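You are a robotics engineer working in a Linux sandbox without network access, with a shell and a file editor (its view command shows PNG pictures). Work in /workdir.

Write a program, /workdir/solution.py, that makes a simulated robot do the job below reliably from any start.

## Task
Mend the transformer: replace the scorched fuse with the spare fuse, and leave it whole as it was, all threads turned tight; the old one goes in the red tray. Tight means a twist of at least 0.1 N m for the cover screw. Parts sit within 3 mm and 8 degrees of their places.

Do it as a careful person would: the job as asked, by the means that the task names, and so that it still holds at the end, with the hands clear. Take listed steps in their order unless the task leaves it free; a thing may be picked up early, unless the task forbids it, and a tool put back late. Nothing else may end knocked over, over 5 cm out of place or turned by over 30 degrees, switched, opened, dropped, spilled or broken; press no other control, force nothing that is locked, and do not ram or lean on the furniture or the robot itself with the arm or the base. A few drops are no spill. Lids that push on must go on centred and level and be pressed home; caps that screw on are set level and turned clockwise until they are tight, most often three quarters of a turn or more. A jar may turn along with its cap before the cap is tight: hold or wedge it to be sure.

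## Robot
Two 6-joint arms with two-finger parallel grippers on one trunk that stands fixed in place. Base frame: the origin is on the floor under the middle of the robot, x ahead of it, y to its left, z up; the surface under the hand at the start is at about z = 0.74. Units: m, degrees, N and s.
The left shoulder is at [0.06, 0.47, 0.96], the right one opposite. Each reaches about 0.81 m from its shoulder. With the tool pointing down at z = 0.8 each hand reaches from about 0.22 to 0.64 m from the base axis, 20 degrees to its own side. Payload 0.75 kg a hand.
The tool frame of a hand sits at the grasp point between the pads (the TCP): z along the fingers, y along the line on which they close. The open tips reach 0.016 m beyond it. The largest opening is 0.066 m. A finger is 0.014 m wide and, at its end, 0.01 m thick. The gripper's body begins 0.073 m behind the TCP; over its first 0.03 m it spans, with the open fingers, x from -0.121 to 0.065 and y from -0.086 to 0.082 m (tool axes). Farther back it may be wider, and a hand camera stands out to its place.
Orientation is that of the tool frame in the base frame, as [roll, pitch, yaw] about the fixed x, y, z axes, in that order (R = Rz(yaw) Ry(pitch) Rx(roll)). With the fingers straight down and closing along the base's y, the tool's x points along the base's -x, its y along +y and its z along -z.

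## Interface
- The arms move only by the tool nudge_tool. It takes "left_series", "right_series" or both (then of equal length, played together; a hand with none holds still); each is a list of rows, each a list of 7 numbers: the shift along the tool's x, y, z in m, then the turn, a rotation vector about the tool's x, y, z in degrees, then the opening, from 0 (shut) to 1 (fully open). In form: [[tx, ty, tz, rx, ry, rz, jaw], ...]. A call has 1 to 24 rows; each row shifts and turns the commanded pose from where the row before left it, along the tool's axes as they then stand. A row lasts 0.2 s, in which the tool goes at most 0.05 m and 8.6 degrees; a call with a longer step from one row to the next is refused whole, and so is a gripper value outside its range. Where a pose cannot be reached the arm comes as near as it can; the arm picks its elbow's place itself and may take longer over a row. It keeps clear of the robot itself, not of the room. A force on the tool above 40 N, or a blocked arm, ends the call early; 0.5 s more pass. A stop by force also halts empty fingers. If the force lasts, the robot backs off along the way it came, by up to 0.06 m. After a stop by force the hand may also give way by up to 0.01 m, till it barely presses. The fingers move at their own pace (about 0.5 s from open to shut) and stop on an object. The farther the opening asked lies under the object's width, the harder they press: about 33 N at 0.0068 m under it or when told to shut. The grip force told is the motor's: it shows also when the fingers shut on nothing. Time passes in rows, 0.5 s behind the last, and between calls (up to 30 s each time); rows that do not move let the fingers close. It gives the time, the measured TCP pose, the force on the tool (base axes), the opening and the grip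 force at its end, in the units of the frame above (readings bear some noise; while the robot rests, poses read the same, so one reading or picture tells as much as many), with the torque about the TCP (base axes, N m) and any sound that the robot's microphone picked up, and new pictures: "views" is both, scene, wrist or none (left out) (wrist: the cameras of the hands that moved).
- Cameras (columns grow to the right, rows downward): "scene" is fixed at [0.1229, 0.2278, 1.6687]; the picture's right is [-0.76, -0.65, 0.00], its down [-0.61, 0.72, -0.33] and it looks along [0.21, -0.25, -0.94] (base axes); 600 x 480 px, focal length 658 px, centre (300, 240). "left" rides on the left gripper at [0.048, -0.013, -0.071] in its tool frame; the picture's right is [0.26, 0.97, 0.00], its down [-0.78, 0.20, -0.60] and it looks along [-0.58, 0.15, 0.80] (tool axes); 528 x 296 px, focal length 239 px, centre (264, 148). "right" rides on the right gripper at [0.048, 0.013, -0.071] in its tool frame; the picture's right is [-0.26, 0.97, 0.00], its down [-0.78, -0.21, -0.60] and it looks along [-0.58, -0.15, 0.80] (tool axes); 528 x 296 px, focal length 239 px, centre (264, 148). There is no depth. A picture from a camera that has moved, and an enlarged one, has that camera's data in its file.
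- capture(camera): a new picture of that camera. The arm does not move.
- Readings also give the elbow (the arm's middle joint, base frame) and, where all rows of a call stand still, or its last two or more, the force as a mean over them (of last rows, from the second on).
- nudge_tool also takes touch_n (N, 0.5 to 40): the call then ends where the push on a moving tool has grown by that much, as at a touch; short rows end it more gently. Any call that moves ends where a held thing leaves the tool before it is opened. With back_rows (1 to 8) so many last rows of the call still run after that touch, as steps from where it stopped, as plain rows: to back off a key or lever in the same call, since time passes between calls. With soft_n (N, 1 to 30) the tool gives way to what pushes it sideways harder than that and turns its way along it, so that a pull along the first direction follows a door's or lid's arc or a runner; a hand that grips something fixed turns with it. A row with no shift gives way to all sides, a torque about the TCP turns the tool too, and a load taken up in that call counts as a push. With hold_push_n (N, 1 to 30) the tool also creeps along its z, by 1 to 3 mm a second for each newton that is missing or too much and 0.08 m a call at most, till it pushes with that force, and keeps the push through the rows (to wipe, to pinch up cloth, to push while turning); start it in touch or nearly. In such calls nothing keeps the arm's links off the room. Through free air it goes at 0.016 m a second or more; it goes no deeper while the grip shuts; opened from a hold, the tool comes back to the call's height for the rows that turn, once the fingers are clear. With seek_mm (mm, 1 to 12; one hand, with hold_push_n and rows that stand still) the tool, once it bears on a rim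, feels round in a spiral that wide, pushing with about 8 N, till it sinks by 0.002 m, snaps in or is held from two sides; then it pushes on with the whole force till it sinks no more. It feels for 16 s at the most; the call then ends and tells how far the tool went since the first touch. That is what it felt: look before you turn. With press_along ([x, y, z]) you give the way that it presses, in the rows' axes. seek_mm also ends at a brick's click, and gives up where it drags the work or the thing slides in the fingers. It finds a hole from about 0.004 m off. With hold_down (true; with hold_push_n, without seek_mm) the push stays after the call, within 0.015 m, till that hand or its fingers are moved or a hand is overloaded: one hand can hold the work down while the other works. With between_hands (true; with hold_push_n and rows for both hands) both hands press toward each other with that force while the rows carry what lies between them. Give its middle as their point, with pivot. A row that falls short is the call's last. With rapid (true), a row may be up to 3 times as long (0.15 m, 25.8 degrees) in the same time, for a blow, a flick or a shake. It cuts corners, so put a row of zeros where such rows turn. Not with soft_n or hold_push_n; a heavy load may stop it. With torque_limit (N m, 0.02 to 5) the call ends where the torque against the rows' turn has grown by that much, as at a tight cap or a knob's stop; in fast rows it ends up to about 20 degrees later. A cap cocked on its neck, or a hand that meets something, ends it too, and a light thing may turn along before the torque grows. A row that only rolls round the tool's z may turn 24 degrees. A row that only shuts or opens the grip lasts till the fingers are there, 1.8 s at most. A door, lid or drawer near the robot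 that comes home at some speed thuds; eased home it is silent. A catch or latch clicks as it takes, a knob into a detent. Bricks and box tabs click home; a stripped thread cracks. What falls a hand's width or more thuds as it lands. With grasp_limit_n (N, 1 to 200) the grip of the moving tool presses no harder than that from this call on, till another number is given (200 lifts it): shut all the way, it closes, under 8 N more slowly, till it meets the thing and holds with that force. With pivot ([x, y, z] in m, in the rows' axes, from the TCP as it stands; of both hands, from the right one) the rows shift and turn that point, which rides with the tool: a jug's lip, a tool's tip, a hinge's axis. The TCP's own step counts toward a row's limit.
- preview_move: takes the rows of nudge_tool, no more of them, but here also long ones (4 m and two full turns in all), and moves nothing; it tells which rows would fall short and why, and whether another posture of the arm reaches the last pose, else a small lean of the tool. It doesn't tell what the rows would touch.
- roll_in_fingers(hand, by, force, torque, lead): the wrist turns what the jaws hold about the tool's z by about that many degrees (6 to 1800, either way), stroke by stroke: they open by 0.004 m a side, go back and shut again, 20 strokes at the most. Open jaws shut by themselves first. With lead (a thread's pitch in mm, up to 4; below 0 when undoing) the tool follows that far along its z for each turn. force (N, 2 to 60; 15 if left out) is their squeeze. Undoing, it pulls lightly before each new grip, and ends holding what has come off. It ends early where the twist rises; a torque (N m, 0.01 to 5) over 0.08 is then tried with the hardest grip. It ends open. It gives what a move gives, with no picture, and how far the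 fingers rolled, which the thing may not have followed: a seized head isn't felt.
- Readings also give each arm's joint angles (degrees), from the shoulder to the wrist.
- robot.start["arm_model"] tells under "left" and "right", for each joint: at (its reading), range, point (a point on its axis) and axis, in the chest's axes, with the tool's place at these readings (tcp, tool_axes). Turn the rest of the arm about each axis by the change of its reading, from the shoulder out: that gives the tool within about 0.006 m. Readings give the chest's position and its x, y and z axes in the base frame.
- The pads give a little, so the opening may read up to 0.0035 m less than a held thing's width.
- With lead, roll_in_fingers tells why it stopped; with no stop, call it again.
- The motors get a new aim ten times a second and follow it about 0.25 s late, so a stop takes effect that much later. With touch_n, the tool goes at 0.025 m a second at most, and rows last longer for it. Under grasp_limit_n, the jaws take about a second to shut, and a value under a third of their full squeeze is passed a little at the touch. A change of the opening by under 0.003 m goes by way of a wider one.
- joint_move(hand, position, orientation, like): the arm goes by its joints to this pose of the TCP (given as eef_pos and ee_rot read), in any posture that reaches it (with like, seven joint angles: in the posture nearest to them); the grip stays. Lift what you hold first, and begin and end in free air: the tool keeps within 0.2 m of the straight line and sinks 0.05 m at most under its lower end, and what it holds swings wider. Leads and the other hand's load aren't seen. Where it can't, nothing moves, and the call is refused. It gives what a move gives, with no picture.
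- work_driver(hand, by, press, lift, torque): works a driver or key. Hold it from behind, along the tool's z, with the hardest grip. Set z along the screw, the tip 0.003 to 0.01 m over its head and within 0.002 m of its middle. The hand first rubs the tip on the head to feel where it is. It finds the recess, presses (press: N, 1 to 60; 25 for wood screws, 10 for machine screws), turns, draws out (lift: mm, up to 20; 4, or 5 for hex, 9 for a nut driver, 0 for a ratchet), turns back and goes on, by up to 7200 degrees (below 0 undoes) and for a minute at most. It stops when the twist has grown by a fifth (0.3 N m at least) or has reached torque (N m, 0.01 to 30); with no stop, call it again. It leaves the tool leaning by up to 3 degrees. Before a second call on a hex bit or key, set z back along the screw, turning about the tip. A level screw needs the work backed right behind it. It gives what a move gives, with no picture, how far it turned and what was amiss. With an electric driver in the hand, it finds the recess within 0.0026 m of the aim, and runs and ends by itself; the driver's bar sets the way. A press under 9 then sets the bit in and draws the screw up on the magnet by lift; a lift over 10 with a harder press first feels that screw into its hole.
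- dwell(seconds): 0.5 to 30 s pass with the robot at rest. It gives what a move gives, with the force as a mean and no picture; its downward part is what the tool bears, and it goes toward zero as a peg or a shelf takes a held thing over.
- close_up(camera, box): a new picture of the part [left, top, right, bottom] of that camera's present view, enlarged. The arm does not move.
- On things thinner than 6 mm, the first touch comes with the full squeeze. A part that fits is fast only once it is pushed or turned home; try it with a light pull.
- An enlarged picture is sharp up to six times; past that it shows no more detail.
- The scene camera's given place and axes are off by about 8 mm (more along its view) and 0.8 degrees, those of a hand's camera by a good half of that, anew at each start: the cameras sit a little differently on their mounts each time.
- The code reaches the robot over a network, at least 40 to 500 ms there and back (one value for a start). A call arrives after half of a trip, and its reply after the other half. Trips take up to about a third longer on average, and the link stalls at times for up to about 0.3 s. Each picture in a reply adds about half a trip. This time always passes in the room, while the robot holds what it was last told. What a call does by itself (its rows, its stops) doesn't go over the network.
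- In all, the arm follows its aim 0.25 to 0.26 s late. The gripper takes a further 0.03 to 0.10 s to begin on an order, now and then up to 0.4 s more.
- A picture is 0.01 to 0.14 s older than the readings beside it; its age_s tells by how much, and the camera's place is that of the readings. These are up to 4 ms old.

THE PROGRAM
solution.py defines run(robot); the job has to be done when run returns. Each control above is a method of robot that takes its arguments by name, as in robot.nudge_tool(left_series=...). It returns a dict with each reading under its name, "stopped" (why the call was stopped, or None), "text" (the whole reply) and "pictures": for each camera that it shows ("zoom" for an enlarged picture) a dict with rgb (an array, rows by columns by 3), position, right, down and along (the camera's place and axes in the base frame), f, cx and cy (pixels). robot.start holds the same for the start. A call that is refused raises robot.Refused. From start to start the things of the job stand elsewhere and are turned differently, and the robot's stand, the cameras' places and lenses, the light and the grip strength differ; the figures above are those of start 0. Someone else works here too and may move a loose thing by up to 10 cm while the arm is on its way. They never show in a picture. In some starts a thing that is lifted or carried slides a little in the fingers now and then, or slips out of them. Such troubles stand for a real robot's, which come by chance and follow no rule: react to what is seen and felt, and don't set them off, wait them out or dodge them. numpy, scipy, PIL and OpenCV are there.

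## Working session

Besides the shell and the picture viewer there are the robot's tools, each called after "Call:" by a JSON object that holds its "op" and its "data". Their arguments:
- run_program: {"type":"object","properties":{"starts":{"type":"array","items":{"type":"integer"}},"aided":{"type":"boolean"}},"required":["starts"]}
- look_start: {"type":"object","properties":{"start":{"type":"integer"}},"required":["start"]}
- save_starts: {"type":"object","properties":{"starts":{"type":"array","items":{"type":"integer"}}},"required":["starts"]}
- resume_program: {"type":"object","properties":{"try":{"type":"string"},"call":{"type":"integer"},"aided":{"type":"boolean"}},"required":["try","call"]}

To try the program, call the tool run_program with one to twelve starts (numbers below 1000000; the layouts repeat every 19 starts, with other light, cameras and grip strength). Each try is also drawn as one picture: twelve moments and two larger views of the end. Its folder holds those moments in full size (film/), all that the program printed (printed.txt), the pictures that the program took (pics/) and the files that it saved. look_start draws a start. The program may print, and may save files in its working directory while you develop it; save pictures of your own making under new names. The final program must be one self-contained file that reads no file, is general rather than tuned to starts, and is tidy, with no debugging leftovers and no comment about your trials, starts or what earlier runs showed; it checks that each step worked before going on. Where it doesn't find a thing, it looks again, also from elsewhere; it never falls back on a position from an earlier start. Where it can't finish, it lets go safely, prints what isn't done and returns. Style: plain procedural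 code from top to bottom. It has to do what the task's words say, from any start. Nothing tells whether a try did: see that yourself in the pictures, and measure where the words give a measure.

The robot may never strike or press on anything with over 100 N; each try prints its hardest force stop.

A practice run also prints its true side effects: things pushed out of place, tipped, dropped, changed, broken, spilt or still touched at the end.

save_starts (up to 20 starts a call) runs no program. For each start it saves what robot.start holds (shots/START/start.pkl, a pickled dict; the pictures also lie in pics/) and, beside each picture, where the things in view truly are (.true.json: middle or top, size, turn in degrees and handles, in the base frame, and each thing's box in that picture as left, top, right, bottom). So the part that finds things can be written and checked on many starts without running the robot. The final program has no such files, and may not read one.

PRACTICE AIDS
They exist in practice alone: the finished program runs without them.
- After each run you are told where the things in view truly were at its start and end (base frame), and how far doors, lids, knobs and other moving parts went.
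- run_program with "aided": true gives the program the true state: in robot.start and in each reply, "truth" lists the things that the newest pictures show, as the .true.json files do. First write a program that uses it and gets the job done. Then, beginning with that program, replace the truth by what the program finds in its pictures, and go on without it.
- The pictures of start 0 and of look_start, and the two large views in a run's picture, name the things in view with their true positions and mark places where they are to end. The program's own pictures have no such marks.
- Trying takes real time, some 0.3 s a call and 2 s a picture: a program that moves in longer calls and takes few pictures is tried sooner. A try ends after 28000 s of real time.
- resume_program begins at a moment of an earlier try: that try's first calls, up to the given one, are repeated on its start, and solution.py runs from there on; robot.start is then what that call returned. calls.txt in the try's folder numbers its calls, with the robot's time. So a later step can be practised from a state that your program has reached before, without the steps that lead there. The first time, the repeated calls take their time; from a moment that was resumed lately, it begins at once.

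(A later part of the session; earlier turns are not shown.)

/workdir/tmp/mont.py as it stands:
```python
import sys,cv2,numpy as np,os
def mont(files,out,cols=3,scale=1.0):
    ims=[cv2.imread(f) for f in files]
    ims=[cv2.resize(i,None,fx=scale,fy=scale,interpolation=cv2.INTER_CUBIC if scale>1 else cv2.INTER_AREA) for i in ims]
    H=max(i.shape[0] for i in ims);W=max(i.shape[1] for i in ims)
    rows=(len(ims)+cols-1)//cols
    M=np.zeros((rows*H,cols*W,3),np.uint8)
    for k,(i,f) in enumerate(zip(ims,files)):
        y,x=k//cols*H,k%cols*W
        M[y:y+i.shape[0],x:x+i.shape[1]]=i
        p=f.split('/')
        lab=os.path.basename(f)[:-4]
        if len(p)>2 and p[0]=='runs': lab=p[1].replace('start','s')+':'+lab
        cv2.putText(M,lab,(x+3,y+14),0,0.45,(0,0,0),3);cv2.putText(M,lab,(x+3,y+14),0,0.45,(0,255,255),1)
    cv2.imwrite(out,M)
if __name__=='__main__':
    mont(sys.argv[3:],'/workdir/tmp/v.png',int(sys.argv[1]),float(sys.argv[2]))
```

```bash
cd /workdir; grep -v MARK runs/007*/out.txt | sed 's/\[screw \[0.45[^]]*\][^]]*\]\]//' | cut -c1-260; python3 tmp/mont.py 4 0.8 $(ls runs/007*/pics/*.png | tail -11)
```

```text
8 0.04 0.956989247311828 [ 0.07  1.22  2.23  0.06  0.59 -0.16] t=11.1 p=[0.3369, -0.0578, 0.8377] r=[178.4, 1.5, -118.7] F=[3.1, 4.9, -4.2] T=[0.02, 0.05, -0.01] w=0.0221 g=0.0 stop=None
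11 0.028 0.9479166666666666 [-0.36 -0.17 -0.79 -0.01 -0.31  0.09] t=13.8 p=[0.3382, -0.0576, 0.8288] r=[178.3, 2.3, -119.0] F=[1.0, 1.8, 3.6] T=[-0.18, 0.17, 0.02] w=0.0221 g=0.2 stop=None
12 [ 1.6  -0.57 -2.46 -0.02  0.5  -0.09] t=15.3 p=[0.3375, -0.059, 0.8174] r=[178.3, 1.5, -118.8] F=[-1.9, -5.8, 7.8] T=[-0.01, 0.0, -0.05] w=0.0221 g=0.0 stop=None
13 0 [   1.23   -0.59   -2.75   -0.51    0.32 -168.51] 7, -0.0587, 0.8177] r=[-178.2, -1.3, 49.6] F=[2.3, 1.3, 13.4] T=[-0.37, 0.24, -0.05] w=0.0097 g=28.2 stop=None   [screw [0.34, -0.063, 0.796] y49.0 t0 [0.788, 0.804]] [base [0.333, -0.075, 0.768] y-119.0 t
14    [-3.62 11.11 -2.43  0.06 -0.72  9.67]   [cover screw [0.339, -0.071, 0.796] y50.0 t0 [0.788, 0.804]]
15 1 [  -0.98   11.7    -1.91   -0.2    -0.12 -169.21] .328, -0.0508, 0.8173] r=[-177.9, -1.5, 50.3] F=[-3.9, -1.9, 4.8] T=[0.13, 0.05, -0.03] w=0.0 g=20.3 stop=None   [screw [0.339, -0.071, 0.796] y62.0 t0 [0.788, 0.804]] [base [0.332, -0.084, 0.768] y-118.0 
16    [ 3.64 -2.26 -2.48  0.44  0.9  10.52]   [cover screw [0.339, -0.073, 0.797] y-115.0 t0 [0.789, 0.805]]
18 2 [ -1.02  -0.38  -2.16   0.35  -0.03 -28.19] 1 stop=stopped in row 6 (right hand): the held thing left the tool; the commanded pose is now the measured one stopped in row 6 (right hand): the held thing left the tool; the commanded pose is now the measured 
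19    [  3.52 -17.95  -3.24   1.07  -1.09 152.72]   [cover screw [0.332, -0.062, 0.797] y-86.0 t0 [0.789, 0.805]]
20 3 [ -4.61   1.85  -4.77   0.52  -0.81 -27.19] [0.3384, -0.0525, 0.82] r=[-179.9, 3.2, -91.7] F=[2.6, 4.6, 0.5] T=[0.14, -0.14, -0.01] w=0.0 g=21.5 stop=None   [screw [0.33, -0.065, 0.797] y-140.0 t0 [0.789, 0.805]] [base [0.323, -0.077, 0.768] y-121.0 t0 [0
21    [  0.35 -13.12  -3.49   0.07  -1.14 152.92]   [cover screw [0.327, -0.068, 0.797] y-12.0 t0 [0.789, 0.805]]
23 4 [ -1.57   2.21  -2.87   0.32  -0.34 -27.19] =[0.3366, -0.0549, 0.818] r=[179.8, 2.8, -91.7] F=[0.5, 2.6, 0.4] T=[-0.14, 0.12, 0.02] w=0.0 g=21.9 stop=None   [screw [0.327, -0.068, 0.797] y-13.0 t0 [0.789, 0.805]] [base [0.319, -0.08, 0.768] y-122.0 t0 [0.
24    [  0.61  -7.33  -2.72   0.18  -0.7  152.32]   [cover screw [0.321, -0.07, 0.797] y43.0 t0 [0.789, 0.805]]
25 5 [ -0.72  -0.43  -2.38   0.36  -0.14 -27.39] .3385, -0.0569, 0.8174] r=[179.8, 2.6, -91.5] F=[3.7, 4.8, 1.2] T=[-0.2, 0.08, 0.05] w=0.0003 g=22.0 stop=None   [screw [0.321, -0.07, 0.797] y43.0 t0 [0.789, 0.805]] [base [0.314, -0.082, 0.768] y-122.0 t0 [0.7
26    [  0.71  -5.9   -2.69   0.18  -0.7  152.22]   [cover screw [0.32, -0.07, 0.797] y52.0 t0 [0.789, 0.805]]
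28 6 [ -0.21  -0.94  -2.71   0.29  -0.02 -27.29] [0.3387, -0.0576, 0.8177] r=[179.7, 2.5, -91.6] F=[1.1, 1.3, 0.3] T=[-0.19, 0.17, 0.02] w=0.0 g=22.0 stop=None   [screw [0.32, -0.07, 0.797] y52.0 t0 [0.789, 0.805]] [base [0.312, -0.082, 0.768] y-122.0 t0 [0.74
29    [  0.58  -5.71  -2.78   0.21  -0.58 152.52]   [cover screw [0.32, -0.07, 0.797] y60.0 t0 [0.789, 0.805]]
30 7 [ -0.13  -0.98  -2.71   0.29  -0.02 -27.29] [0.3387, -0.0577, 0.8177] r=[179.7, 2.5, -91.6] F=[1.4, 1.6, 0.7] T=[-0.17, 0.07, 0.02] w=0.0 g=21.9 stop=None   [screw [0.32, -0.07, 0.797] y60.0 t0 [0.789, 0.805]] [base [0.312, -0.082, 0.768] y-122.0 t0 [0.74
31    [  0.23  -5.52  -2.86   0.04  -0.69 152.62]   [cover screw [0.32, -0.07, 0.797] y71.0 t0 [0.789, 0.805]]
33 8 [  0.39  -1.5   -2.75   0.32   0.07 -27.19] 3389, -0.0584, 0.8177] r=[179.7, 2.4, -91.7] F=[0.1, -1.2, 1.0] T=[-0.15, 0.13, 0.0] w=0.0001 g=21.5 stop=None   [screw [0.32, -0.07, 0.797] y71.0 t0 [0.789, 0.805]] [base [0.312, -0.082, 0.768] y-122.0 t0 [0.74
34    [  0.17  -4.8   -2.83   0.08  -0.54 152.42]   [cover screw [0.32, -0.07, 0.798] y85.0 t0 [0.79, 0.806]]
35 9 [  0.37  -0.35  -2.21   0.34   0.17 -27.29] 0.3379, -0.0578, 0.8172] r=[179.7, 2.3, -91.6] F=[-1.6, -2.1, 1.2] T=[-0.1, 0.1, -0.01] w=0.0 g=21.7 stop=None   [screw [0.32, -0.07, 0.798] y85.0 t0 [0.79, 0.806]] [base [0.312, -0.082, 0.768] y-122.0 t0 [0.74,
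36    [  0.65  -4.95  -2.96   0.08  -0.55 152.52]   [cover screw [0.319, -0.071, 0.798] y96.0 t0 [0.79, 0.806]]
38 10 [ -0.24  -1.84  -2.43   0.38  -0.15 -26.99] 3395, -0.058, 0.8174] r=[179.8, 2.6, -91.9] F=[2.7, 3.2, 1.3] T=[-0.05, 0.05, -0.02] w=0.0002 g=21.9 stop=None   [screw [0.319, -0.071, 0.798] y96.0 t0 [0.79, 0.806]] [base [0.312, -0.082, 0.768] y-122.0 t0 [0.
39    [  0.18  -4.35  -2.92   0.04  -0.68 152.52]   [cover screw [0.319, -0.071, 0.798] y102.0 t0 [0.79, 0.806]]
40 11 [  0.28  -1.89  -2.95   0.31   0.08 -27.29] [0.3393, -0.0585, 0.8179] r=[179.7, 2.4, -91.6] F=[0.0, -1.4, 0.2] T=[-0.16, 0.1, 0.03] w=0.0 g=21.4 stop=None   [screw [0.319, -0.071, 0.798] y102.0 t0 [0.79, 0.806]] [base [0.312, -0.082, 0.768] y-122.0 t0 [0
41    [ -0.76  -2.91  -3.25  -0.09  -0.64 152.42]   [cover screw [0.319, -0.071, 0.798] y107.0 t0 [0.79, 0.806]]
43 12 [  0.11  -2.37  -3.26   0.23   0.09 -26.99] 0.3398, -0.0586, 0.8182] r=[179.6, 2.4, -91.9] F=[-3.7, -5.3, 0.5] T=[0.2, -0.17, 0.01] w=0.0 g=22.1 stop=None   [screw [0.319, -0.071, 0.798] y107.0 t0 [0.79, 0.806]] [base [0.312, -0.082, 0.768] y-122.0 t0 [0
44    [ -0.2   -3.8   -2.89   0.05  -0.68 152.42]   [cover screw [0.319, -0.071, 0.798] y111.0 t0 [0.79, 0.806]]
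45 13 [ -0.58  -1.99  -2.93   0.4   -0.05 -26.89] 398, -0.0578, 0.8179] r=[179.8, 2.5, -92.0] F=[2.7, 3.0, -0.1] T=[-0.21, 0.09, 0.03] w=0.0001 g=22.0 stop=None   [screw [0.319, -0.071, 0.798] y111.0 t0 [0.79, 0.806]] [base [0.312, -0.082, 0.768] y-122.0 t0 [0
46    [  1.38  -5.7   -2.9    0.38  -0.48 152.42]   [cover screw [0.319, -0.071, 0.798] y111.0 t0 [0.79, 0.806]]
48 14 [  0.22  -1.63  -2.44   0.3   -0.03 -27.09] =[0.3391, -0.0583, 0.8174] r=[179.7, 2.5, -91.8] F=[1.8, 3.7, 0.8] T=[-0.2, 0.14, 0.01] w=0.0 g=22.1 stop=None   [screw [0.319, -0.071, 0.798] y111.0 t0 [0.79, 0.806]] [base [0.312, -0.082, 0.768] y-122.0 t0 [0
49    [ -0.03  -4.12  -2.91   0.08  -0.53 152.12]   [cover screw [0.319, -0.071, 0.798] y119.0 t0 [0.79, 0.806]]
50 15 [  0.5   -0.87  -2.93   0.24   0.2  -27.19] 3383, -0.0582, 0.8179] r=[179.6, 2.3, -91.7] F=[-0.4, -1.0, -0.1] T=[-0.09, 0.08, 0.06] w=0.0 g=21.6 stop=None   [screw [0.319, -0.071, 0.798] y119.0 t0 [0.79, 0.806]] [base [0.311, -0.083, 0.768] y-122.0 t0 [0
51    [  1.58  -5.35  -2.9    0.51  -0.51 152.52]   [cover screw [0.319, -0.071, 0.798] y120.0 t0 [0.79, 0.806]]
53 16 [  0.34  -1.36  -2.94   0.33   0.07 -26.99] .3388, -0.0583, 0.8179] r=[179.7, 2.4, -91.9] F=[-0.1, 1.2, 1.2] T=[-0.17, 0.23, -0.05] w=0.0 g=22.1 stop=None   [screw [0.319, -0.071, 0.798] y120.0 t0 [0.79, 0.806]] [base [0.311, -0.083, 0.768] y-122.0 t0 [0
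54    [ -0.06  -3.76  -2.9    0.05  -0.68 152.42]   [cover screw [0.319, -0.071, 0.798] y123.0 t0 [0.79, 0.806]]
55 17 [ -0.75  -1.1   -2.59   0.34  -0.24 -27.29] 391, -0.0572, 0.8176] r=[179.8, 2.7, -91.6] F=[1.6, 2.5, -0.1] T=[-0.08, 0.01, 0.01] w=0.0002 g=22.4 stop=None   [screw [0.319, -0.071, 0.798] y123.0 t0 [0.79, 0.806]] [base [0.311, -0.083, 0.768] y-122.0 t0 [0
56    [  1.2   -4.8   -2.77   0.32  -0.72 152.12]   [cover screw [0.319, -0.071, 0.798] y139.0 t0 [0.79, 0.806]]
58 18 [  0.21  -1.63  -2.54   0.29  -0.02 -27.19] .3391, -0.0583, 0.8175] r=[179.7, 2.5, -91.7] F=[-2.9, -4.7, 0.4] T=[0.08, -0.13, 0.03] w=0.0 g=22.8 stop=None   [screw [0.319, -0.071, 0.798] y139.0 t0 [0.79, 0.806]] [base [0.311, -0.083, 0.768] y-122.0 t0 [0
59    [  0.4   -4.58  -2.84   0.18  -0.7  152.32]   [cover screw [0.319, -0.071, 0.798] y152.0 t0 [0.79, 0.806]]
60 19 [ -0.61  -0.6   -2.88   0.26  -0.12 -27.39] 386, -0.0571, 0.8179] r=[179.7, 2.6, -91.5] F=[-0.8, -1.0, -0.4] T=[0.04, -0.05, -0.02] w=0.0 g=21.4 stop=None   [screw [0.319, -0.071, 0.798] y152.0 t0 [0.79, 0.806]] [base [0.311, -0.083, 0.768] y-122.0 t0 [0
61    [ -0.14  -3.49  -2.89  -0.09  -0.64 152.42]   [cover screw [0.319, -0.071, 0.798] y155.0 t0 [0.79, 0.806]]
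63 20 [  0.25  -1.3   -3.24   0.22   0.1  -27.09] .3388, -0.0582, 0.8182] r=[179.6, 2.4, -91.8] F=[-5.4, -8.1, 0.1] T=[0.04, -0.14, 0.03] w=0.0 g=21.3 stop=None   [screw [0.319, -0.071, 0.798] y155.0 t0 [0.79, 0.806]] [base [0.311, -0.083, 0.768] y-122.0 t0 [0
64    [ -0.31  -3.16  -3.07   0.05  -0.68 152.42]   [cover screw [0.319, -0.071, 0.798] y158.0 t0 [0.79, 0.806]]
65 21 [ -0.44  -1.95  -2.93   0.41  -0.05 -26.79] 0.3397, -0.0579, 0.8179] r=[179.8, 2.5, -92.1] F=[-1.2, -1.7, 0.0] T=[0.12, 0.0, -0.05] w=0.0 g=21.7 stop=None   [screw [0.319, -0.071, 0.798] y158.0 t0 [0.79, 0.806]] [base [0.311, -0.083, 0.768] y-122.0 t0 [0
66    [ -0.44  -2.98  -3.06  -0.09  -0.64 152.32]   [cover screw [0.319, -0.071, 0.798] y166.0 t0 [0.79, 0.806]]
```

View /workdir/tmp/v.png

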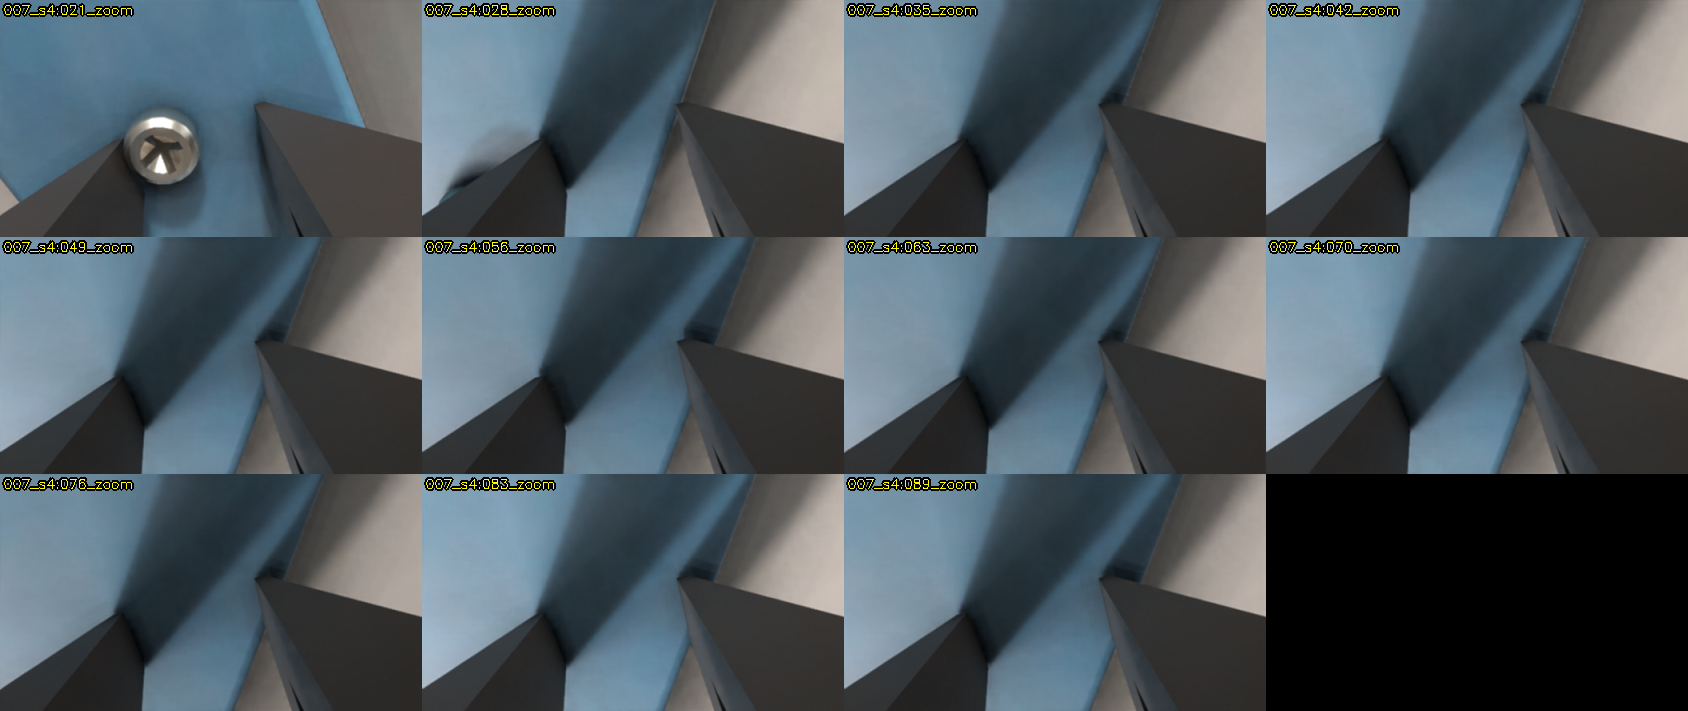

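```bash
cd /workdir; ls; ls dev runs; cat dev/base0.py dev/kin.py dev/ctl.py dev/util.py
```

```text
dev
pics
runs
shots
solution.py
start0
tmp
dev:
a1.py
a2.py
a3.py
a4.py
a5.py
a6.py
base0.py
ctl.py
e1.py
e2.py
e3.py
e4.py
e5.py
fing.py
kin.py
util.py
vis0.py
vis1.py

runs:
002_start2
003_start14
003_start4
004_start13
004_start14
004_start4
005_start13
005_start14
005_start4
006_start4
007_start4
import numpy as np, cv2, pickle, time
from scipy.spatial.transform import Rotation as Rot
np.set_printoptions(precision=2,suppress=True,linewidth=200)
S={}
LOG=[]
def pose(h,r=None):
    r=r or S['r']
    return np.array(r[h+'_eef_pos']), Rot.from_euler('xyz',r[h+'_ee_rot'],degrees=True).as_matrix()
def rv(R): return Rot.from_matrix(R).as_rotvec()
def ex(v): return Rot.from_rotvec(v).as_matrix()
def down(yaw):
    "tool down, its x toward yaw (deg)"
    a=np.radians(yaw); x=np.array([np.cos(a),np.sin(a),0]); z=np.array([0,0,-1.]); return np.c_[x,np.cross(z,x),z]
def init(robot):
    S['robot']=robot; S['start']=S['r']=robot.start; S['jaw']={'left':1.,'right':1.}
    for h in S['jaw']:
        S['jaw'][h]=min(1,robot.start[h+'_gripper_width']/0.066) if robot.start[h+'_grasp_force']<3 else 0
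    S['cmd']={h:pose(h) for h in ('left','right')}
def keep(r,tag=''):
    if 'clock' in r: S['r']=r
    if 'truth' in r: S['truth']=r['truth']
    LOG.append(dict(tag=tag,reply=r,state={k:v for k,v in S['r'].items() if k not in('pictures','truth')},cmd=dict(S['cmd']),jaw=dict(S['jaw'])))
    return r
def truth(name):
    for t in S.get('truth',S['robot'].start.get('truth',[])):
        if t['name']==name and 'centre' in t: return t
def send(h,rows,tag='',**kw):
    p,R=S['cmd'][h]
    for r in rows:
        p=p+R@np.array(r[:3]); R=R@ex(np.radians(r[3:6]))
    S['cmd'][h]=(p,R); S['jaw'][h]=rows[-1][6]
    r=S['robot'].nudge_tool(**{h+'_series':[[float(x) for x in r] for r in rows]},**kw)
    if r['stopped']: print('STOPPED',r['stopped'])
    return keep(r,tag)
def line(p0,R0,p1,R1,jaw,step=0.03,turn=7.0,nmin=1):
    w=rv(R0.T@R1); n=max(nmin,int(np.ceil(max(np.linalg.norm(p1-p0)/step,np.degrees(np.linalg.norm(w))/turn))))
    return [[*((R0@ex(w*i/n)).T@(p1-p0)/n),*np.degrees(w/n),jaw] for i in range(n)]
def cmd_to(h,p,R,jaw=None,step=0.03,**kw):
    rows=line(*S['cmd'][h],np.array(p,float),R,S['jaw'][h] if jaw is None else jaw,step)
    for i in range(0,len(rows),24): r=send(h,rows[i:i+24],**kw)
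    return r
def go(h,p,R,jaw=None,n=1,step=0.03,**kw):
    for i in range(n):
        pm,Rm=pose(h); pc,Rc=S['cmd'][h]
        r=cmd_to(h,pc+np.array(p)-pm,R@Rm.T@Rc,jaw,step,**kw)
    return r
def jaw(h,j,n=3,**kw): return send(h,[[0,0,0,0,0,0,j]]*n,**kw)
def snap(c,tag=''): return keep(S['robot'].capture(camera=c),tag)['pictures'][c]
def zoom(c,box,tag=''): return keep(S['robot'].close_up(camera=c,box=[int(b) for b in box]),tag)['pictures']['zoom']
def proj(pic,P):
    d=np.atleast_2d(P)-pic['position']; z=d@pic['along']
    return np.c_[pic['cx']+pic['f']*(d@pic['right'])/z,pic['cy']+pic['f']*(d@pic['down'])/z]
def save(): pickle.dump(dict(start=S['robot'].start,log=LOG),open('log.pkl','wb'))
def short(h,r=None):
    r=r or S['r']
    return f"t={r['clock']} p={r[h+'_eef_pos']} r={r[h+'_ee_rot']} F={r[h+'_force']} T={r[h+'_ft_torque']} w={r[h+'_gripper_width']} g={r[h+'_grasp_force']} stop={r['stopped']}"
def say(*a):
    with open('out.txt','a') as f: print(len(LOG),*a,file=f)
def tail(r): return ' | '.join(l for l in r['text'].split('\n') if not l.startswith(('left','right','chest','clock')))
import numpy as np
from scipy.spatial.transform import Rotation as Rot
J6=[0,1,3,4,5,6]
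def ex(v): return Rot.from_rotvec(v).as_matrix()
def rv(R): return Rot.from_matrix(R).as_rotvec()
def fk(m,q,chest=np.array([0,0,0.96])):
    R=np.eye(3);t=np.zeros(3);P=[];A=[]
    for k,j in enumerate(J6):
        a=np.array(m['axis'][j]);a=a/np.linalg.norm(a);p=np.array(m['point'][j])
        P.append(R@p+t+chest);A.append(R@a)
        Rj=ex(a*np.radians(q[k]-m['at'][j]));t=t+R@(p-Rj@p);R=R@Rj
    p=R@np.array(m['tcp'])+t+chest
    Rt=R@Rot.from_matrix(np.array(m['tool_axes']).T).as_matrix()
    P=np.array(P);A=np.array(A)
    return p,Rt,np.r_[np.cross(A,p-P).T,A.T],P
def ik(m,p,R,q):
    q=np.array(q,float)
    for i in range(30):
        p0,R0,J,_=fk(m,q);e=np.r_[p-p0,rv(R@R0.T)]
        if np.linalg.norm(e)<1e-7:break
        q+=np.degrees(np.linalg.solve(J.T@J+1e-6*np.eye(6),J.T@e)).clip(-20,20)
    return q
BAND=np.radians([0.22,1.3,0.4,0.15,0.3,0.22])
def tool(h): return frame(*pose(h)[::-1])
def joints(h): return np.array(S['r'][h+'_joint angles'])[J6]
def gap(A,B): return np.r_[B[:3,3]-A[:3,3],rv(B[:3,:3]@A[:3,:3].T)]
def shifted(T,d): return frame(ex(d[3:])@T[:3,:3],T[:3,3]+d[:3])
def rows_between(A,B,jaw,step=0.03,turn=7.0,nmin=1): return line(A[:3,3],A[:3,:3],B[:3,3],B[:3,:3],jaw,step,turn,nmin)
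def jac(h): return fk(S['start']['arm_model'][h],joints(h))[2]
def move(h,T,jaw=None,step=0.03,rest=0,kappa=1.0,push=None,**kw):
    u=S.setdefault('play',{}).setdefault(h,np.zeros(6)); jaw=S['jaw'][h] if jaw is None else jaw
    A=tool(h); J=jac(h); e=gap(A,T); d=np.linalg.solve(J,e)
    take=(np.sign(d)*BAND/2-u)*np.clip(abs(d)/np.radians(0.1),0,1)*kappa
    if push is not None: take=take+np.sign(d)*push
    t=J@take; B=shifted(T,t)
    if np.linalg.norm(e[:3])>step: rows=rows_between(A,shifted(A,t),jaw)+rows_between(shifted(A,t),B,jaw,step)
    else: rows=rows_between(A,B,jaw,step)
    rows+=[[0,0,0,0,0,0,jaw]]*rest
    for i in range(0,len(rows),24):
        r=send(h,rows[i:i+24],**kw)
        if r['stopped']: break
    dq=np.linalg.solve(J,gap(A,tool(h)))
    u=np.clip(u+d+take-dq,-BAND/2,BAND/2)
    S['play'][h]=np.where(abs(dq)>np.radians(0.3),np.sign(dq)*BAND/2,u)
    return d,dq
def settle(h,T,tol=0.0003,tries=8,kappa=1.0,rest=0,stuck=0.0,verbose=False,**kw):
    push=np.zeros(6);out=[]
    for i in range(tries):
        A=tool(h); e=gap(A,T); out.append(np.linalg.norm(e[:3]*[1,1,0.5])*1e3)
        if out[-1]<tol*1e3 and np.linalg.norm(e[3:])<np.radians(0.7): break
        n=np.linalg.norm(e[3:]); e[3:]*=max(0,1-np.radians(0.25)/n) if n<np.radians(2) else 1
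        d,dq=move(h,shifted(A,e),kappa=kappa,rest=rest,push=push,**kw)
        push=np.where((dq/d<0.3)&(abs(d)>np.radians(0.04)),BAND*stuck,0)
    return out
K=np.array([1e3,1e3,1e3,57.3,57.3,57.3])
def look(h,box=None,tag=''):
    pic=snap(h,tag) if box is None else zoom(h,box,tag)
    return make_view(pic,S['r'],h,S['cam'][h])
def roll(h,**kw):
    r=keep(S['robot'].roll_in_fingers(hand=h,**kw),'roll'); say('roll',kw,short(h),tail(r)); S['jaw'][h]=r[h+'_gripper_width']/0.066 if r[h+'_grasp_force']<3 else 0
    return r
def tr(*names):
    out=''
    for n in names:
        for t in S['truth']:
            if n in t['name'] and 'centre' in t: out+=f" [{n} {t['centre']} y{t['yaw']} t{t['tilt']} {t['foot_top_z']}]"
    return out
def mark(name,**kw):
    pickle.dump(dict(S={k:v for k,v in S.items() if k!='robot'},start=S['start'],**kw),open(f'state_{name}.pkl','wb')); say('MARK',name,'call',S.get('n0',0)+len(LOG))
def resume(robot,run,name,n0):
    D=pickle.load(open(f'/workdir/runs/{run}/state_{name}.pkl','rb')); S.update(D['S']); S['robot']=robot; S['r']=robot.start; S['n0']=n0
    return D
def spin(a,j,step=20):
    n=int(np.ceil(abs(a)/step)); return [[0,0,0,0,0,a/n,j]]*n
def grip(j): return [[0,0,0,0,0,0,j]]
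```

```bash
cd /workdir; cat dev/vis1.py; cat dev/e5.py; cat tmp/mont.py
```

```text
def frame(R=np.eye(3), p=(0, 0, 0)):
    T = np.eye(4); T[:3, :3] = R; T[:3, 3] = p
    return T
inv=np.linalg.inv
def unit(v): return v/np.maximum(np.linalg.norm(v,axis=-1,keepdims=True),1e-12)
def at(T, P): return np.asarray(P) @ T[:3, :3].T + T[:3, 3]
def twist(x): return frame(ex(x[3:]),x[:3])
def untwist(T): return np.r_[T[:3,3],rv(T[:3,:3])]
def mount(h):
    s = 1 if h == 'right' else -1
    right = np.array([-0.2560 * s, 0.9667, 0]); along = np.array([-0.5762, -0.1526 * s, 0.8029])
    return frame(Rot.from_matrix(np.c_[right, np.cross(along, right), along]).as_matrix(), [0.048, 0.013 * s, -0.071])
def pix(pic, Pc):
    return Pc[..., :2] / np.maximum(Pc[..., 2:],0.004) * pic['f'] + [pic['cx'] - 0.5, pic['cy'] - 0.5]
def bil(img, uv):
    uv = np.asarray(uv, np.float32); s = uv.shape[:-1]; uv=uv.reshape(-1, s[-1], 2)
    return cv2.remap(img, uv[..., 0], uv[..., 1], cv2.INTER_LINEAR, borderMode=cv2.BORDER_REPLICATE).reshape(s + img.shape[2:])
def box(x0,x1,y0,y1,z0,z1,r=0):
    return np.array([[x,y,z] for x in (x0+r,x1-r) for y in (y0+r,y1-r) for z in (z0+r,z1-r)])/1e3
def disc(r,z,x=0,y=0,n=20):
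    a=np.arange(n)*2*np.pi/n
    return np.c_[x+r*np.cos(a),y+r*np.sin(a),z+0*a]/1e3
def finger(w,s,d=22):
    return np.array([[x+k*dd,s*(w*500+t+m*dd),16-dd] for dd in (0,d) for x,k in ((8.9,0.206),(-0.9,-0.312)) for t,m in ((0,0.077),(1.45,0.431))])/1e3
def profile_edges(feat, uv, n, reach, sign):
    t = np.arange(-np.ceil(reach) - 1, np.ceil(reach) + 1.01, 0.5)
    v = bil(feat, uv[:, None] + n[:, None] * t[None, :, None])
    g = v[:, :-4] - v[:, 4:]; t = t[2:-2]
    g = np.linalg.norm(g,axis=2) if g.ndim==3 else g*sign if sign else abs(g)
    k = np.argmax(g * (1 - 0.5 * (t / reach) ** 2), 1).clip(1, len(t) - 2); i = np.arange(len(uv))
    for _ in range(2): k=(k+(g[i,k+1]>g[i,k])-(g[i,k-1]>g[i,k]).astype(int)).clip(1,len(t)-2)
    a, b, c = g[i, k - 1], g[i, k], g[i, k + 1]
    return t[k] + 0.5 * np.clip(0.5 * (a - c) / np.minimum(a - 2 * b + c, -1e-9), -1, 1), b*(b>=np.maximum(a,c))
def make_view(pic,state,h,cam):
    v=dict(pic); v['tool']=frame(*pose(h,state)[::-1]); v['cam']=v['tool']@cam; v['w']=state[h+'_gripper_width']; v['hand']=h
    rgb=cv2.GaussianBlur(pic['rgb'].astype(np.float32),(0,0),0.8)
    small=rgb[::4,::4].reshape(-1,3); s=small.sum(1); c=small/s[:,None].clip(1)
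    k=(abs(c[:,0]-c[:,2])<0.11)&(s>150)&(s<690)
    grey=np.median(small[k],0) if k.sum()>200 else np.array([110,110,110.])
    rgb=rgb/grey.astype(np.float32)
    v['col']=rgb
    v['blue']=rgb[...,2]-rgb[...,0]; v['lum']=rgb.mean(2); v['dark']=-rgb.max(2)
    m=np.zeros(rgb.shape[:2],np.uint8)
    for s in (1,-1):
        for V in (finger(v['w'],s,50),):
            cv2.fillConvexPoly(m,cv2.convexHull(np.round(pix(v,at(inv(cam),V))).clip(-1e4,1e4).astype(np.int32)),1)
    v['hidden']=cv2.dilate(m,np.ones((7,7),np.uint8))
    return v
def outline(v,X,part,gap=3.0):
    "sample points (object frame), picture normals and pixel offsets"
    T=inv(v['cam'])@X; V=part['V']; C=at(T,V); U=pix(v,C)
    if 'edges' in part: E=part['edges']
    else:
        k=cv2.convexHull(U.astype(np.float32),returnPoints=False).ravel(); E=zip(k,np.roll(k,-1))
    P=[];N=[]
    for a,b in E:
        if min(a,b)>=part.get('skip',1e9) or min(C[a,2],C[b,2])<0.005: continue
        L=np.linalg.norm(U[b]-U[a]); n=int(min(L/gap+0.7,60))
        if n==0: continue
        f=(np.arange(n)+0.5)/n
        d=(U[b]-U[a])/L
        P.append(V[a]+f[:,None]*(V[b]-V[a])); N.append(np.tile([d[1],-d[0]],(n,1)))
    if not P: return np.zeros((0,3)),np.zeros((0,2)),np.zeros((0,2))
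    P=np.vstack(P);N=np.vstack(N); C=at(T,P)
    r=part.get('r',0)
    if r:
        m=unit(np.c_[N,-(N*C[:,:2]).sum(1)/C[:,2]]); P=P+r*m@T[:3,:3]; C=at(T,P)
    U=pix(v,C); H,W=v['lum'].shape
    k=(U[:,0]>3)&(U[:,0]<W-4)&(U[:,1]>3)&(U[:,1]<H-4)
    if not part.get('front'): k[k]=v['hidden'][U[k,1].astype(int),U[k,0].astype(int)]==0
    return P[k],N[k],U[k]
def fit(views,model,X0,sigma,reaches=(10,6,4,2.5,2)):
    X=X0.copy(); W0=np.diag(1/np.asarray(sigma)**2) if np.ndim(sigma)==1 else inv(sigma)
    for reach in reaches:
        obs=[];total=0
        for v in views:
            z=max(1,(v['f']/240)**(0.8 if reach>3 else 0.4))
            for part in model:
                P,N,U=outline(v,X,part); total+=len(P)
                if len(P)==0: continue
                o,st=profile_edges(v[part['feat']],U,N,reach*z,part.get('sign',1))
                k=st>max(part.get('least',0.02),0.15*np.percentile(st,80))
                obs.append((v,P[k],N[k],(U+o[:,None]*N)[k],z,part.get('weight',1)))
        for it in range(4):
            A=W0.copy(); b=-W0@untwist(inv(X0)@X); R=[]
            for v,P,N,U,z,wt in obs:
                T=inv(v['cam'])@X; C=at(T,P); r=((U-pix(v,C))*N).sum(1)/z
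                g=(np.c_[N,-(N*C[:,:2]).sum(1)/C[:,2]]*v['f']/z/C[:,2:])@T[:3,:3]
                J=np.c_[g,np.cross(P,g)]; w=wt/(1+(r/(0.2*reach))**2)**2/1.0**2*min(1,(3/reach)**1)
                A+=J.T@(J*w[:,None]); b+=J.T@(w*r); R.append(r)
            X=X@twist(np.linalg.solve(A,b))
    R=np.concatenate(R) if R else np.zeros(0)
    return X,inv(A),(abs(R)<0.8).sum()/max(total,1),total
def draw(v,X,model,s=2,im=None,col=(255,0,0)):
    if im is None: im=cv2.resize(v['rgb'],None,fx=s,fy=s,interpolation=cv2.INTER_CUBIC)
    for part in model:
        for u in outline(v,X,part)[2]: cv2.circle(im,tuple(np.round(((u+0.5)*s-0.5)*16).astype(int)),12,col,-1,cv2.LINE_AA,4)
    return im
def fingers(w): return [dict(V=finger(w,s),skip=4,feat='dark',front=True) for s in (1,-1)]
def calibrate(pic,state,h):
    v=make_view(pic,state,h,mount(h)); v['cam']=mount(h); model=fingers(v['w']); z=v['f']/240
    P,N,U=(np.vstack(a) for a in zip(*[outline(v,np.eye(4),p) for p in model]))
    best=[]
    for sc in (0.9,0.95,1,1.05,1.1):
        d=np.array([(x,y) for x in range(-28,29,2) for y in range(-28,29,2)])*z
        c=U.mean(0); u=((U-c)*sc+c)[None]+d[:,None]
        s=np.minimum(bil(v['dark'],u-2.5*z*N)-bil(v['dark'],u+2.5*z*N),0.25).mean(1); best.append((s.max(),sc,*d[s.argmax()]))
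    _,sc,dx,dy=max(best)
    M=mount(h); C=at(inv(M),P).mean(0); C2=(C+np.array([dx,dy,0])*C[2]/v['f'])/sc
    X=frame(p=M[:3,:3]@(C2-C))
    X,cov,q,n=fit([v],model,X,[0.006]*3+[np.radians(0.3)]*3,(6,4,3,2,2))
    return inv(X)@M,q
COVER=[dict(V=box(-65.5,65.5,-27,27,-55,0,1.5),r=0.0015,feat='blue')]
SCREW=[dict(V=np.r_[disc(5.5,0),disc(5.5,2.8),disc(4,4)],feat='blue',sign=-1)]
def rz(d): return ex([0,0,np.radians(d)])
def run(robot):
    init(robot); h='right'
    S['cam']={h:calibrate(robot.start['pictures'][h],robot.start,h)[0] for h in('left','right')}
    c=truth('blue transformer cover'); C=np.array(c['centre'][:2]+[0.8]); yaw=c['yaw']
    p,R=pose('left'); cmd_to('left',[0.3,0.3,1.05],R)
    cmd_to(h,[C[0],C[1],1.05],down(yaw))
    X=frame(rz(yaw),C)
    move(h,X@frame(down(0),[0,0,0.07]),jaw=0.33,rest=2)
    X,cov,q,n=fit([look(h)],COVER+SCREW,X,[0.02]*3+[0.06]*3,(40,30,20,12,8,5,3,2,2))
    for z in (0.04,0.028):
        G=frame(down(0),[-0.001,0,z])
        settle(h,X@G,tol=0.001,tries=3,kappa=0.7,rest=2)
        X,cov,q,n=fit([look(h)],COVER+SCREW,X,[0.003]*3+[0.01]*3)
        say(z,q,untwist(inv(G)@inv(X)@tool(h))*K,short(h))
    G=frame(down(0),[-0.001,0,0.015])
    move(h,X@G,rest=2)
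    say(untwist(inv(G)@inv(X)@tool(h))*K,short(h))
    for i in range(22):
        r=send(h,grip(0)*2+spin(-180,0)); say(i,untwist(inv(G)@inv(X)@tool(h))*K,short(h)[-110:],tail(r),tr('screw','base'))
        if i>=4: mark(f's{i}',X=X)
        r=send(h,grip(0.3)+spin(180,0.3)); say('  ',untwist(inv(G)@inv(X)@tool(h))*K,tail(r),tr('cover screw'))
        if i%2: zoom(h,[200,55,332,145])
    save()
import sys,cv2,numpy as np,os
def mont(files,out,cols=3,scale=1.0):
    ims=[cv2.imread(f) for f in files]
    ims=[cv2.resize(i,None,fx=scale,fy=scale,interpolation=cv2.INTER_CUBIC if scale>1 else cv2.INTER_AREA) for i in ims]
    H=max(i.shape[0] for i in ims);W=max(i.shape[1] for i in ims)
    rows=(len(ims)+cols-1)//cols
    M=np.zeros((rows*H,cols*W,3),np.uint8)
    for k,(i,f) in enumerate(zip(ims,files)):
        y,x=k//cols*H,k%cols*W
        M[y:y+i.shape[0],x:x+i.shape[1]]=i
        p=f.split('/')
        lab=os.path.basename(f)[:-4]
        if len(p)>2 and p[0]=='runs': lab=p[1].replace('start','s')+':'+lab
        cv2.putText(M,lab,(x+3,y+14),0,0.45,(0,0,0),3);cv2.putText(M,lab,(x+3,y+14),0,0.45,(0,255,255),1)
    cv2.imwrite(out,M)
if __name__=='__main__':
    mont(sys.argv[3:],'/workdir/tmp/v.png',int(sys.argv[1]),float(sys.argv[2]))
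```

View /workdir/start0/pics/000_scene.png

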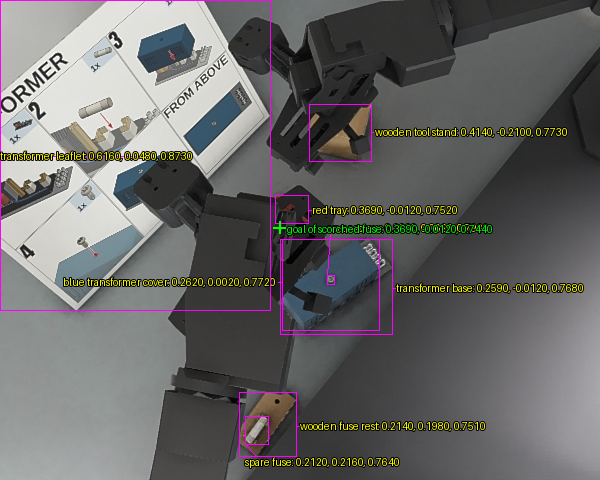

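```bash
cd /workdir; ls runs/007_start4 runs/007_start4/pics | head -60; python3 -c "
import json
d=json.load(open('shots/0/pics/000_scene.true.json'))
print(json.dumps(d)[:3500])"; cat runs/006_start4/out.txt | cut -c1-600
```

```text
runs/007_start4:
calls.txt
film
film.png
log.pkl
out.txt
pics
printed.txt
solution.py
state_s10.pkl
state_s11.pkl
state_s12.pkl
state_s13.pkl
state_s14.pkl
state_s15.pkl
state_s16.pkl
state_s17.pkl
state_s18.pkl
state_s19.pkl
state_s20.pkl
state_s21.pkl
state_s4.pkl
state_s5.pkl
state_s6.pkl
state_s7.pkl
state_s8.pkl
state_s9.pkl

runs/007_start4/pics:
000_left.json
000_left.png
000_right.json
000_right.png
000_scene.json
000_scene.png
005_right.json
005_right.png
009_right.json
009_right.png
013_right.json
013_right.png
021_zoom.json
021_zoom.png
028_zoom.json
028_zoom.png
035_zoom.json
035_zoom.png
042_zoom.json
042_zoom.png
049_zoom.json
049_zoom.png
056_zoom.json
056_zoom.png
063_zoom.json
063_zoom.png
070_zoom.json
070_zoom.png
076_zoom.json
076_zoom.png
083_zoom.json
{"time_s": 0.0, "things": [{"name": "transformer base", "centre": [0.259, -0.012, 0.768], "size": [0.164, 0.058, 0.057], "yaw": -103.0, "tilt": 0, "foot_top_z": [0.74, 0.797], "box": [280, 239, 392, 334]}, {"name": "blue transformer cover", "centre": [0.262, 0.002, 0.772], "size": [0.131, 0.054, 0.055], "yaw": -103.0, "tilt": 0, "foot_top_z": [0.745, 0.8], "box": [282, 239, 379, 330]}, {"name": "spare fuse", "centre": [0.212, 0.216, 0.764], "size": [0.038, 0.01, 0.01], "yaw": -86.0, "tilt": 9, "foot_top_z": [0.758, 0.77], "box": [245, 416, 268, 444]}, {"name": "cover screw", "centre": [0.262, 0.002, 0.796], "size": [0.011, 0.011, 0.016], "yaw": -103.0, "tilt": 0, "foot_top_z": [0.788, 0.804], "box": [327, 275, 334, 284]}, {"name": "red tray", "top": [0.369, -0.012, 0.744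], "size": [0.098, 0.068], "yaw": 95.0}, {"name": "orange screwdriver", "centre": [0.416, -0.214, 0.85], "size": [0.204, 0.034, 0.031], "yaw": -70.0, "tilt": 87, "foot_top_z": [0.748, 0.953], "handles": [[0.415, -0.212, 0.907]]}, {"name": "red tray", "centre": [0.369, -0.012, 0.752], "size": [0.11, 0.08, 0.024], "yaw": 95.0, "tilt": 0, "foot_top_z": [0.74, 0.764], "box": [275, 195, 308, 223]}, {"name": "wooden tool stand", "centre": [0.414, -0.21, 0.773], "size": [0.08, 0.08, 0.066], "yaw": -65.0, "tilt": 0, "foot_top_z": [0.74, 0.806], "box": [309, 104, 371, 161]}, {"name": "transformer leaflet", "centre": [0.616, 0.048, 0.873], "size": [0.42, 0.193, 0.265], "yaw": -91.0, "tilt": 0, "foot_top_z": [0.74, 1.005], "box": [0, 0, 270, 310]}, {"name": "wooden fuse rest", "centre": [0.214, 0.198, 0.751], "size": [0.09, 0.04, 0.023], "yaw": -86.0, "tilt": 0, "foot_top_z": [0.74, 0.763], "box": [239, 392, 296, 456]}]}
9 0.04 0.9565217391304348 [-1.12  1.64 -0.15  0.09  0.15 -0.07] t=12.4 p=[0.3377, -0.0556, 0.8401] r=[178.2, 2.0, -118.8] F=[4.7, 6.9, -1.8] T=[-0.25, 0.06, 0.04] w=0.022 g=0.1 stop=None
14 0.028 0.9479166666666666 [ 0.04 -0.11  0.21  0.09  0.22 -0.23] t=17.6 p=[0.3383, -0.0575, 0.8278] r=[178.2, 1.8, -118.7] F=[-4.0, -5.7, 0.8] T=[0.02, 0.13, -0.03] w=0.022 g=0.0 stop=None
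19 0.024 0.9313725490196079 [ 1.92  1.18  4.31 -0.14 -0.13  0.03] t=22.6 p=[0.3368, -0.0583, 0.82] r=[178.0, 2.1, -119.0] F=[5.7, 9.1, -2.1] T=[-0.26, 0.04, 0.05] w=0.022 g=0.0 stop=None
21 0.9333333333333333 [-0.11  0.18 -1.18  0.06 -0.    0.31] t=24.1 p=[0.3386, -0.057, 0.8174] r=[178.2, 2.0, -119.3] F=[-7.5, -10.5, 4.8] T=[0.13, -0.03, -0.08] w=0.0219 g=0.0 stop=None
23 roll {'by': -360, 'lead': -1, 'force': 35} t=56.7 p=[0.3375, -0.0576, 0.8218] r=[-178.0, 1.3, -4.3] F=[-3.5, -6.4, 2.1] T=[-0.13, 0.03, 0.03] w=0.0 g=21.8 stop=the grip shut on nothing fingers rolled: -115.0 | strokes: 3 | stopped: the grip shut on nothing
24 {'name': 'cover screw', 'centre': [0.34, -0.062, 0.796], 'size': [0.011, 0.011, 0.016], 'yaw': -3.0, 'tilt': 0, 'foot_top_z': [0.788, 0.804]} {'name': 'transformer base', 'centre': [0.333, -0.075, 0.768], 'size': [0.164, 0.058, 0.057], 'yaw': -119.0, 'tilt': 0, 'foot_top_z': [0.74, 0.797]}
25 roll {'by': -1080, 'lead': -1, 'force': 20} t=58.9 p=[0.3377, -0.0574, 0.8217] r=[-178.0, 1.3, -4.3] F=[-3.3, -4.3, 2.6] T=[-0.13, 0.02, 0.02] w=0.0 g=21.6 stop=the jaws are shut, and hold nothing fingers rolled: 0.0 | strokes: 0 | stopped: the jaws are shut, and hold nothing
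26 {'name': 'cover screw', 'centre': [0.34, -0.062, 0.796], 'size': [0.011, 0.011, 0.016], 'yaw': -3.0, 'tilt': 0, 'foot_top_z': [0.788, 0.804]} {'name': 'transformer base', 'centre': [0.333, -0.075, 0.768], 'size': [0.164, 0.058, 0.057], 'yaw': -119.0, 'tilt': 0, 'foot_top_z': [0.74, 0.797]}
```

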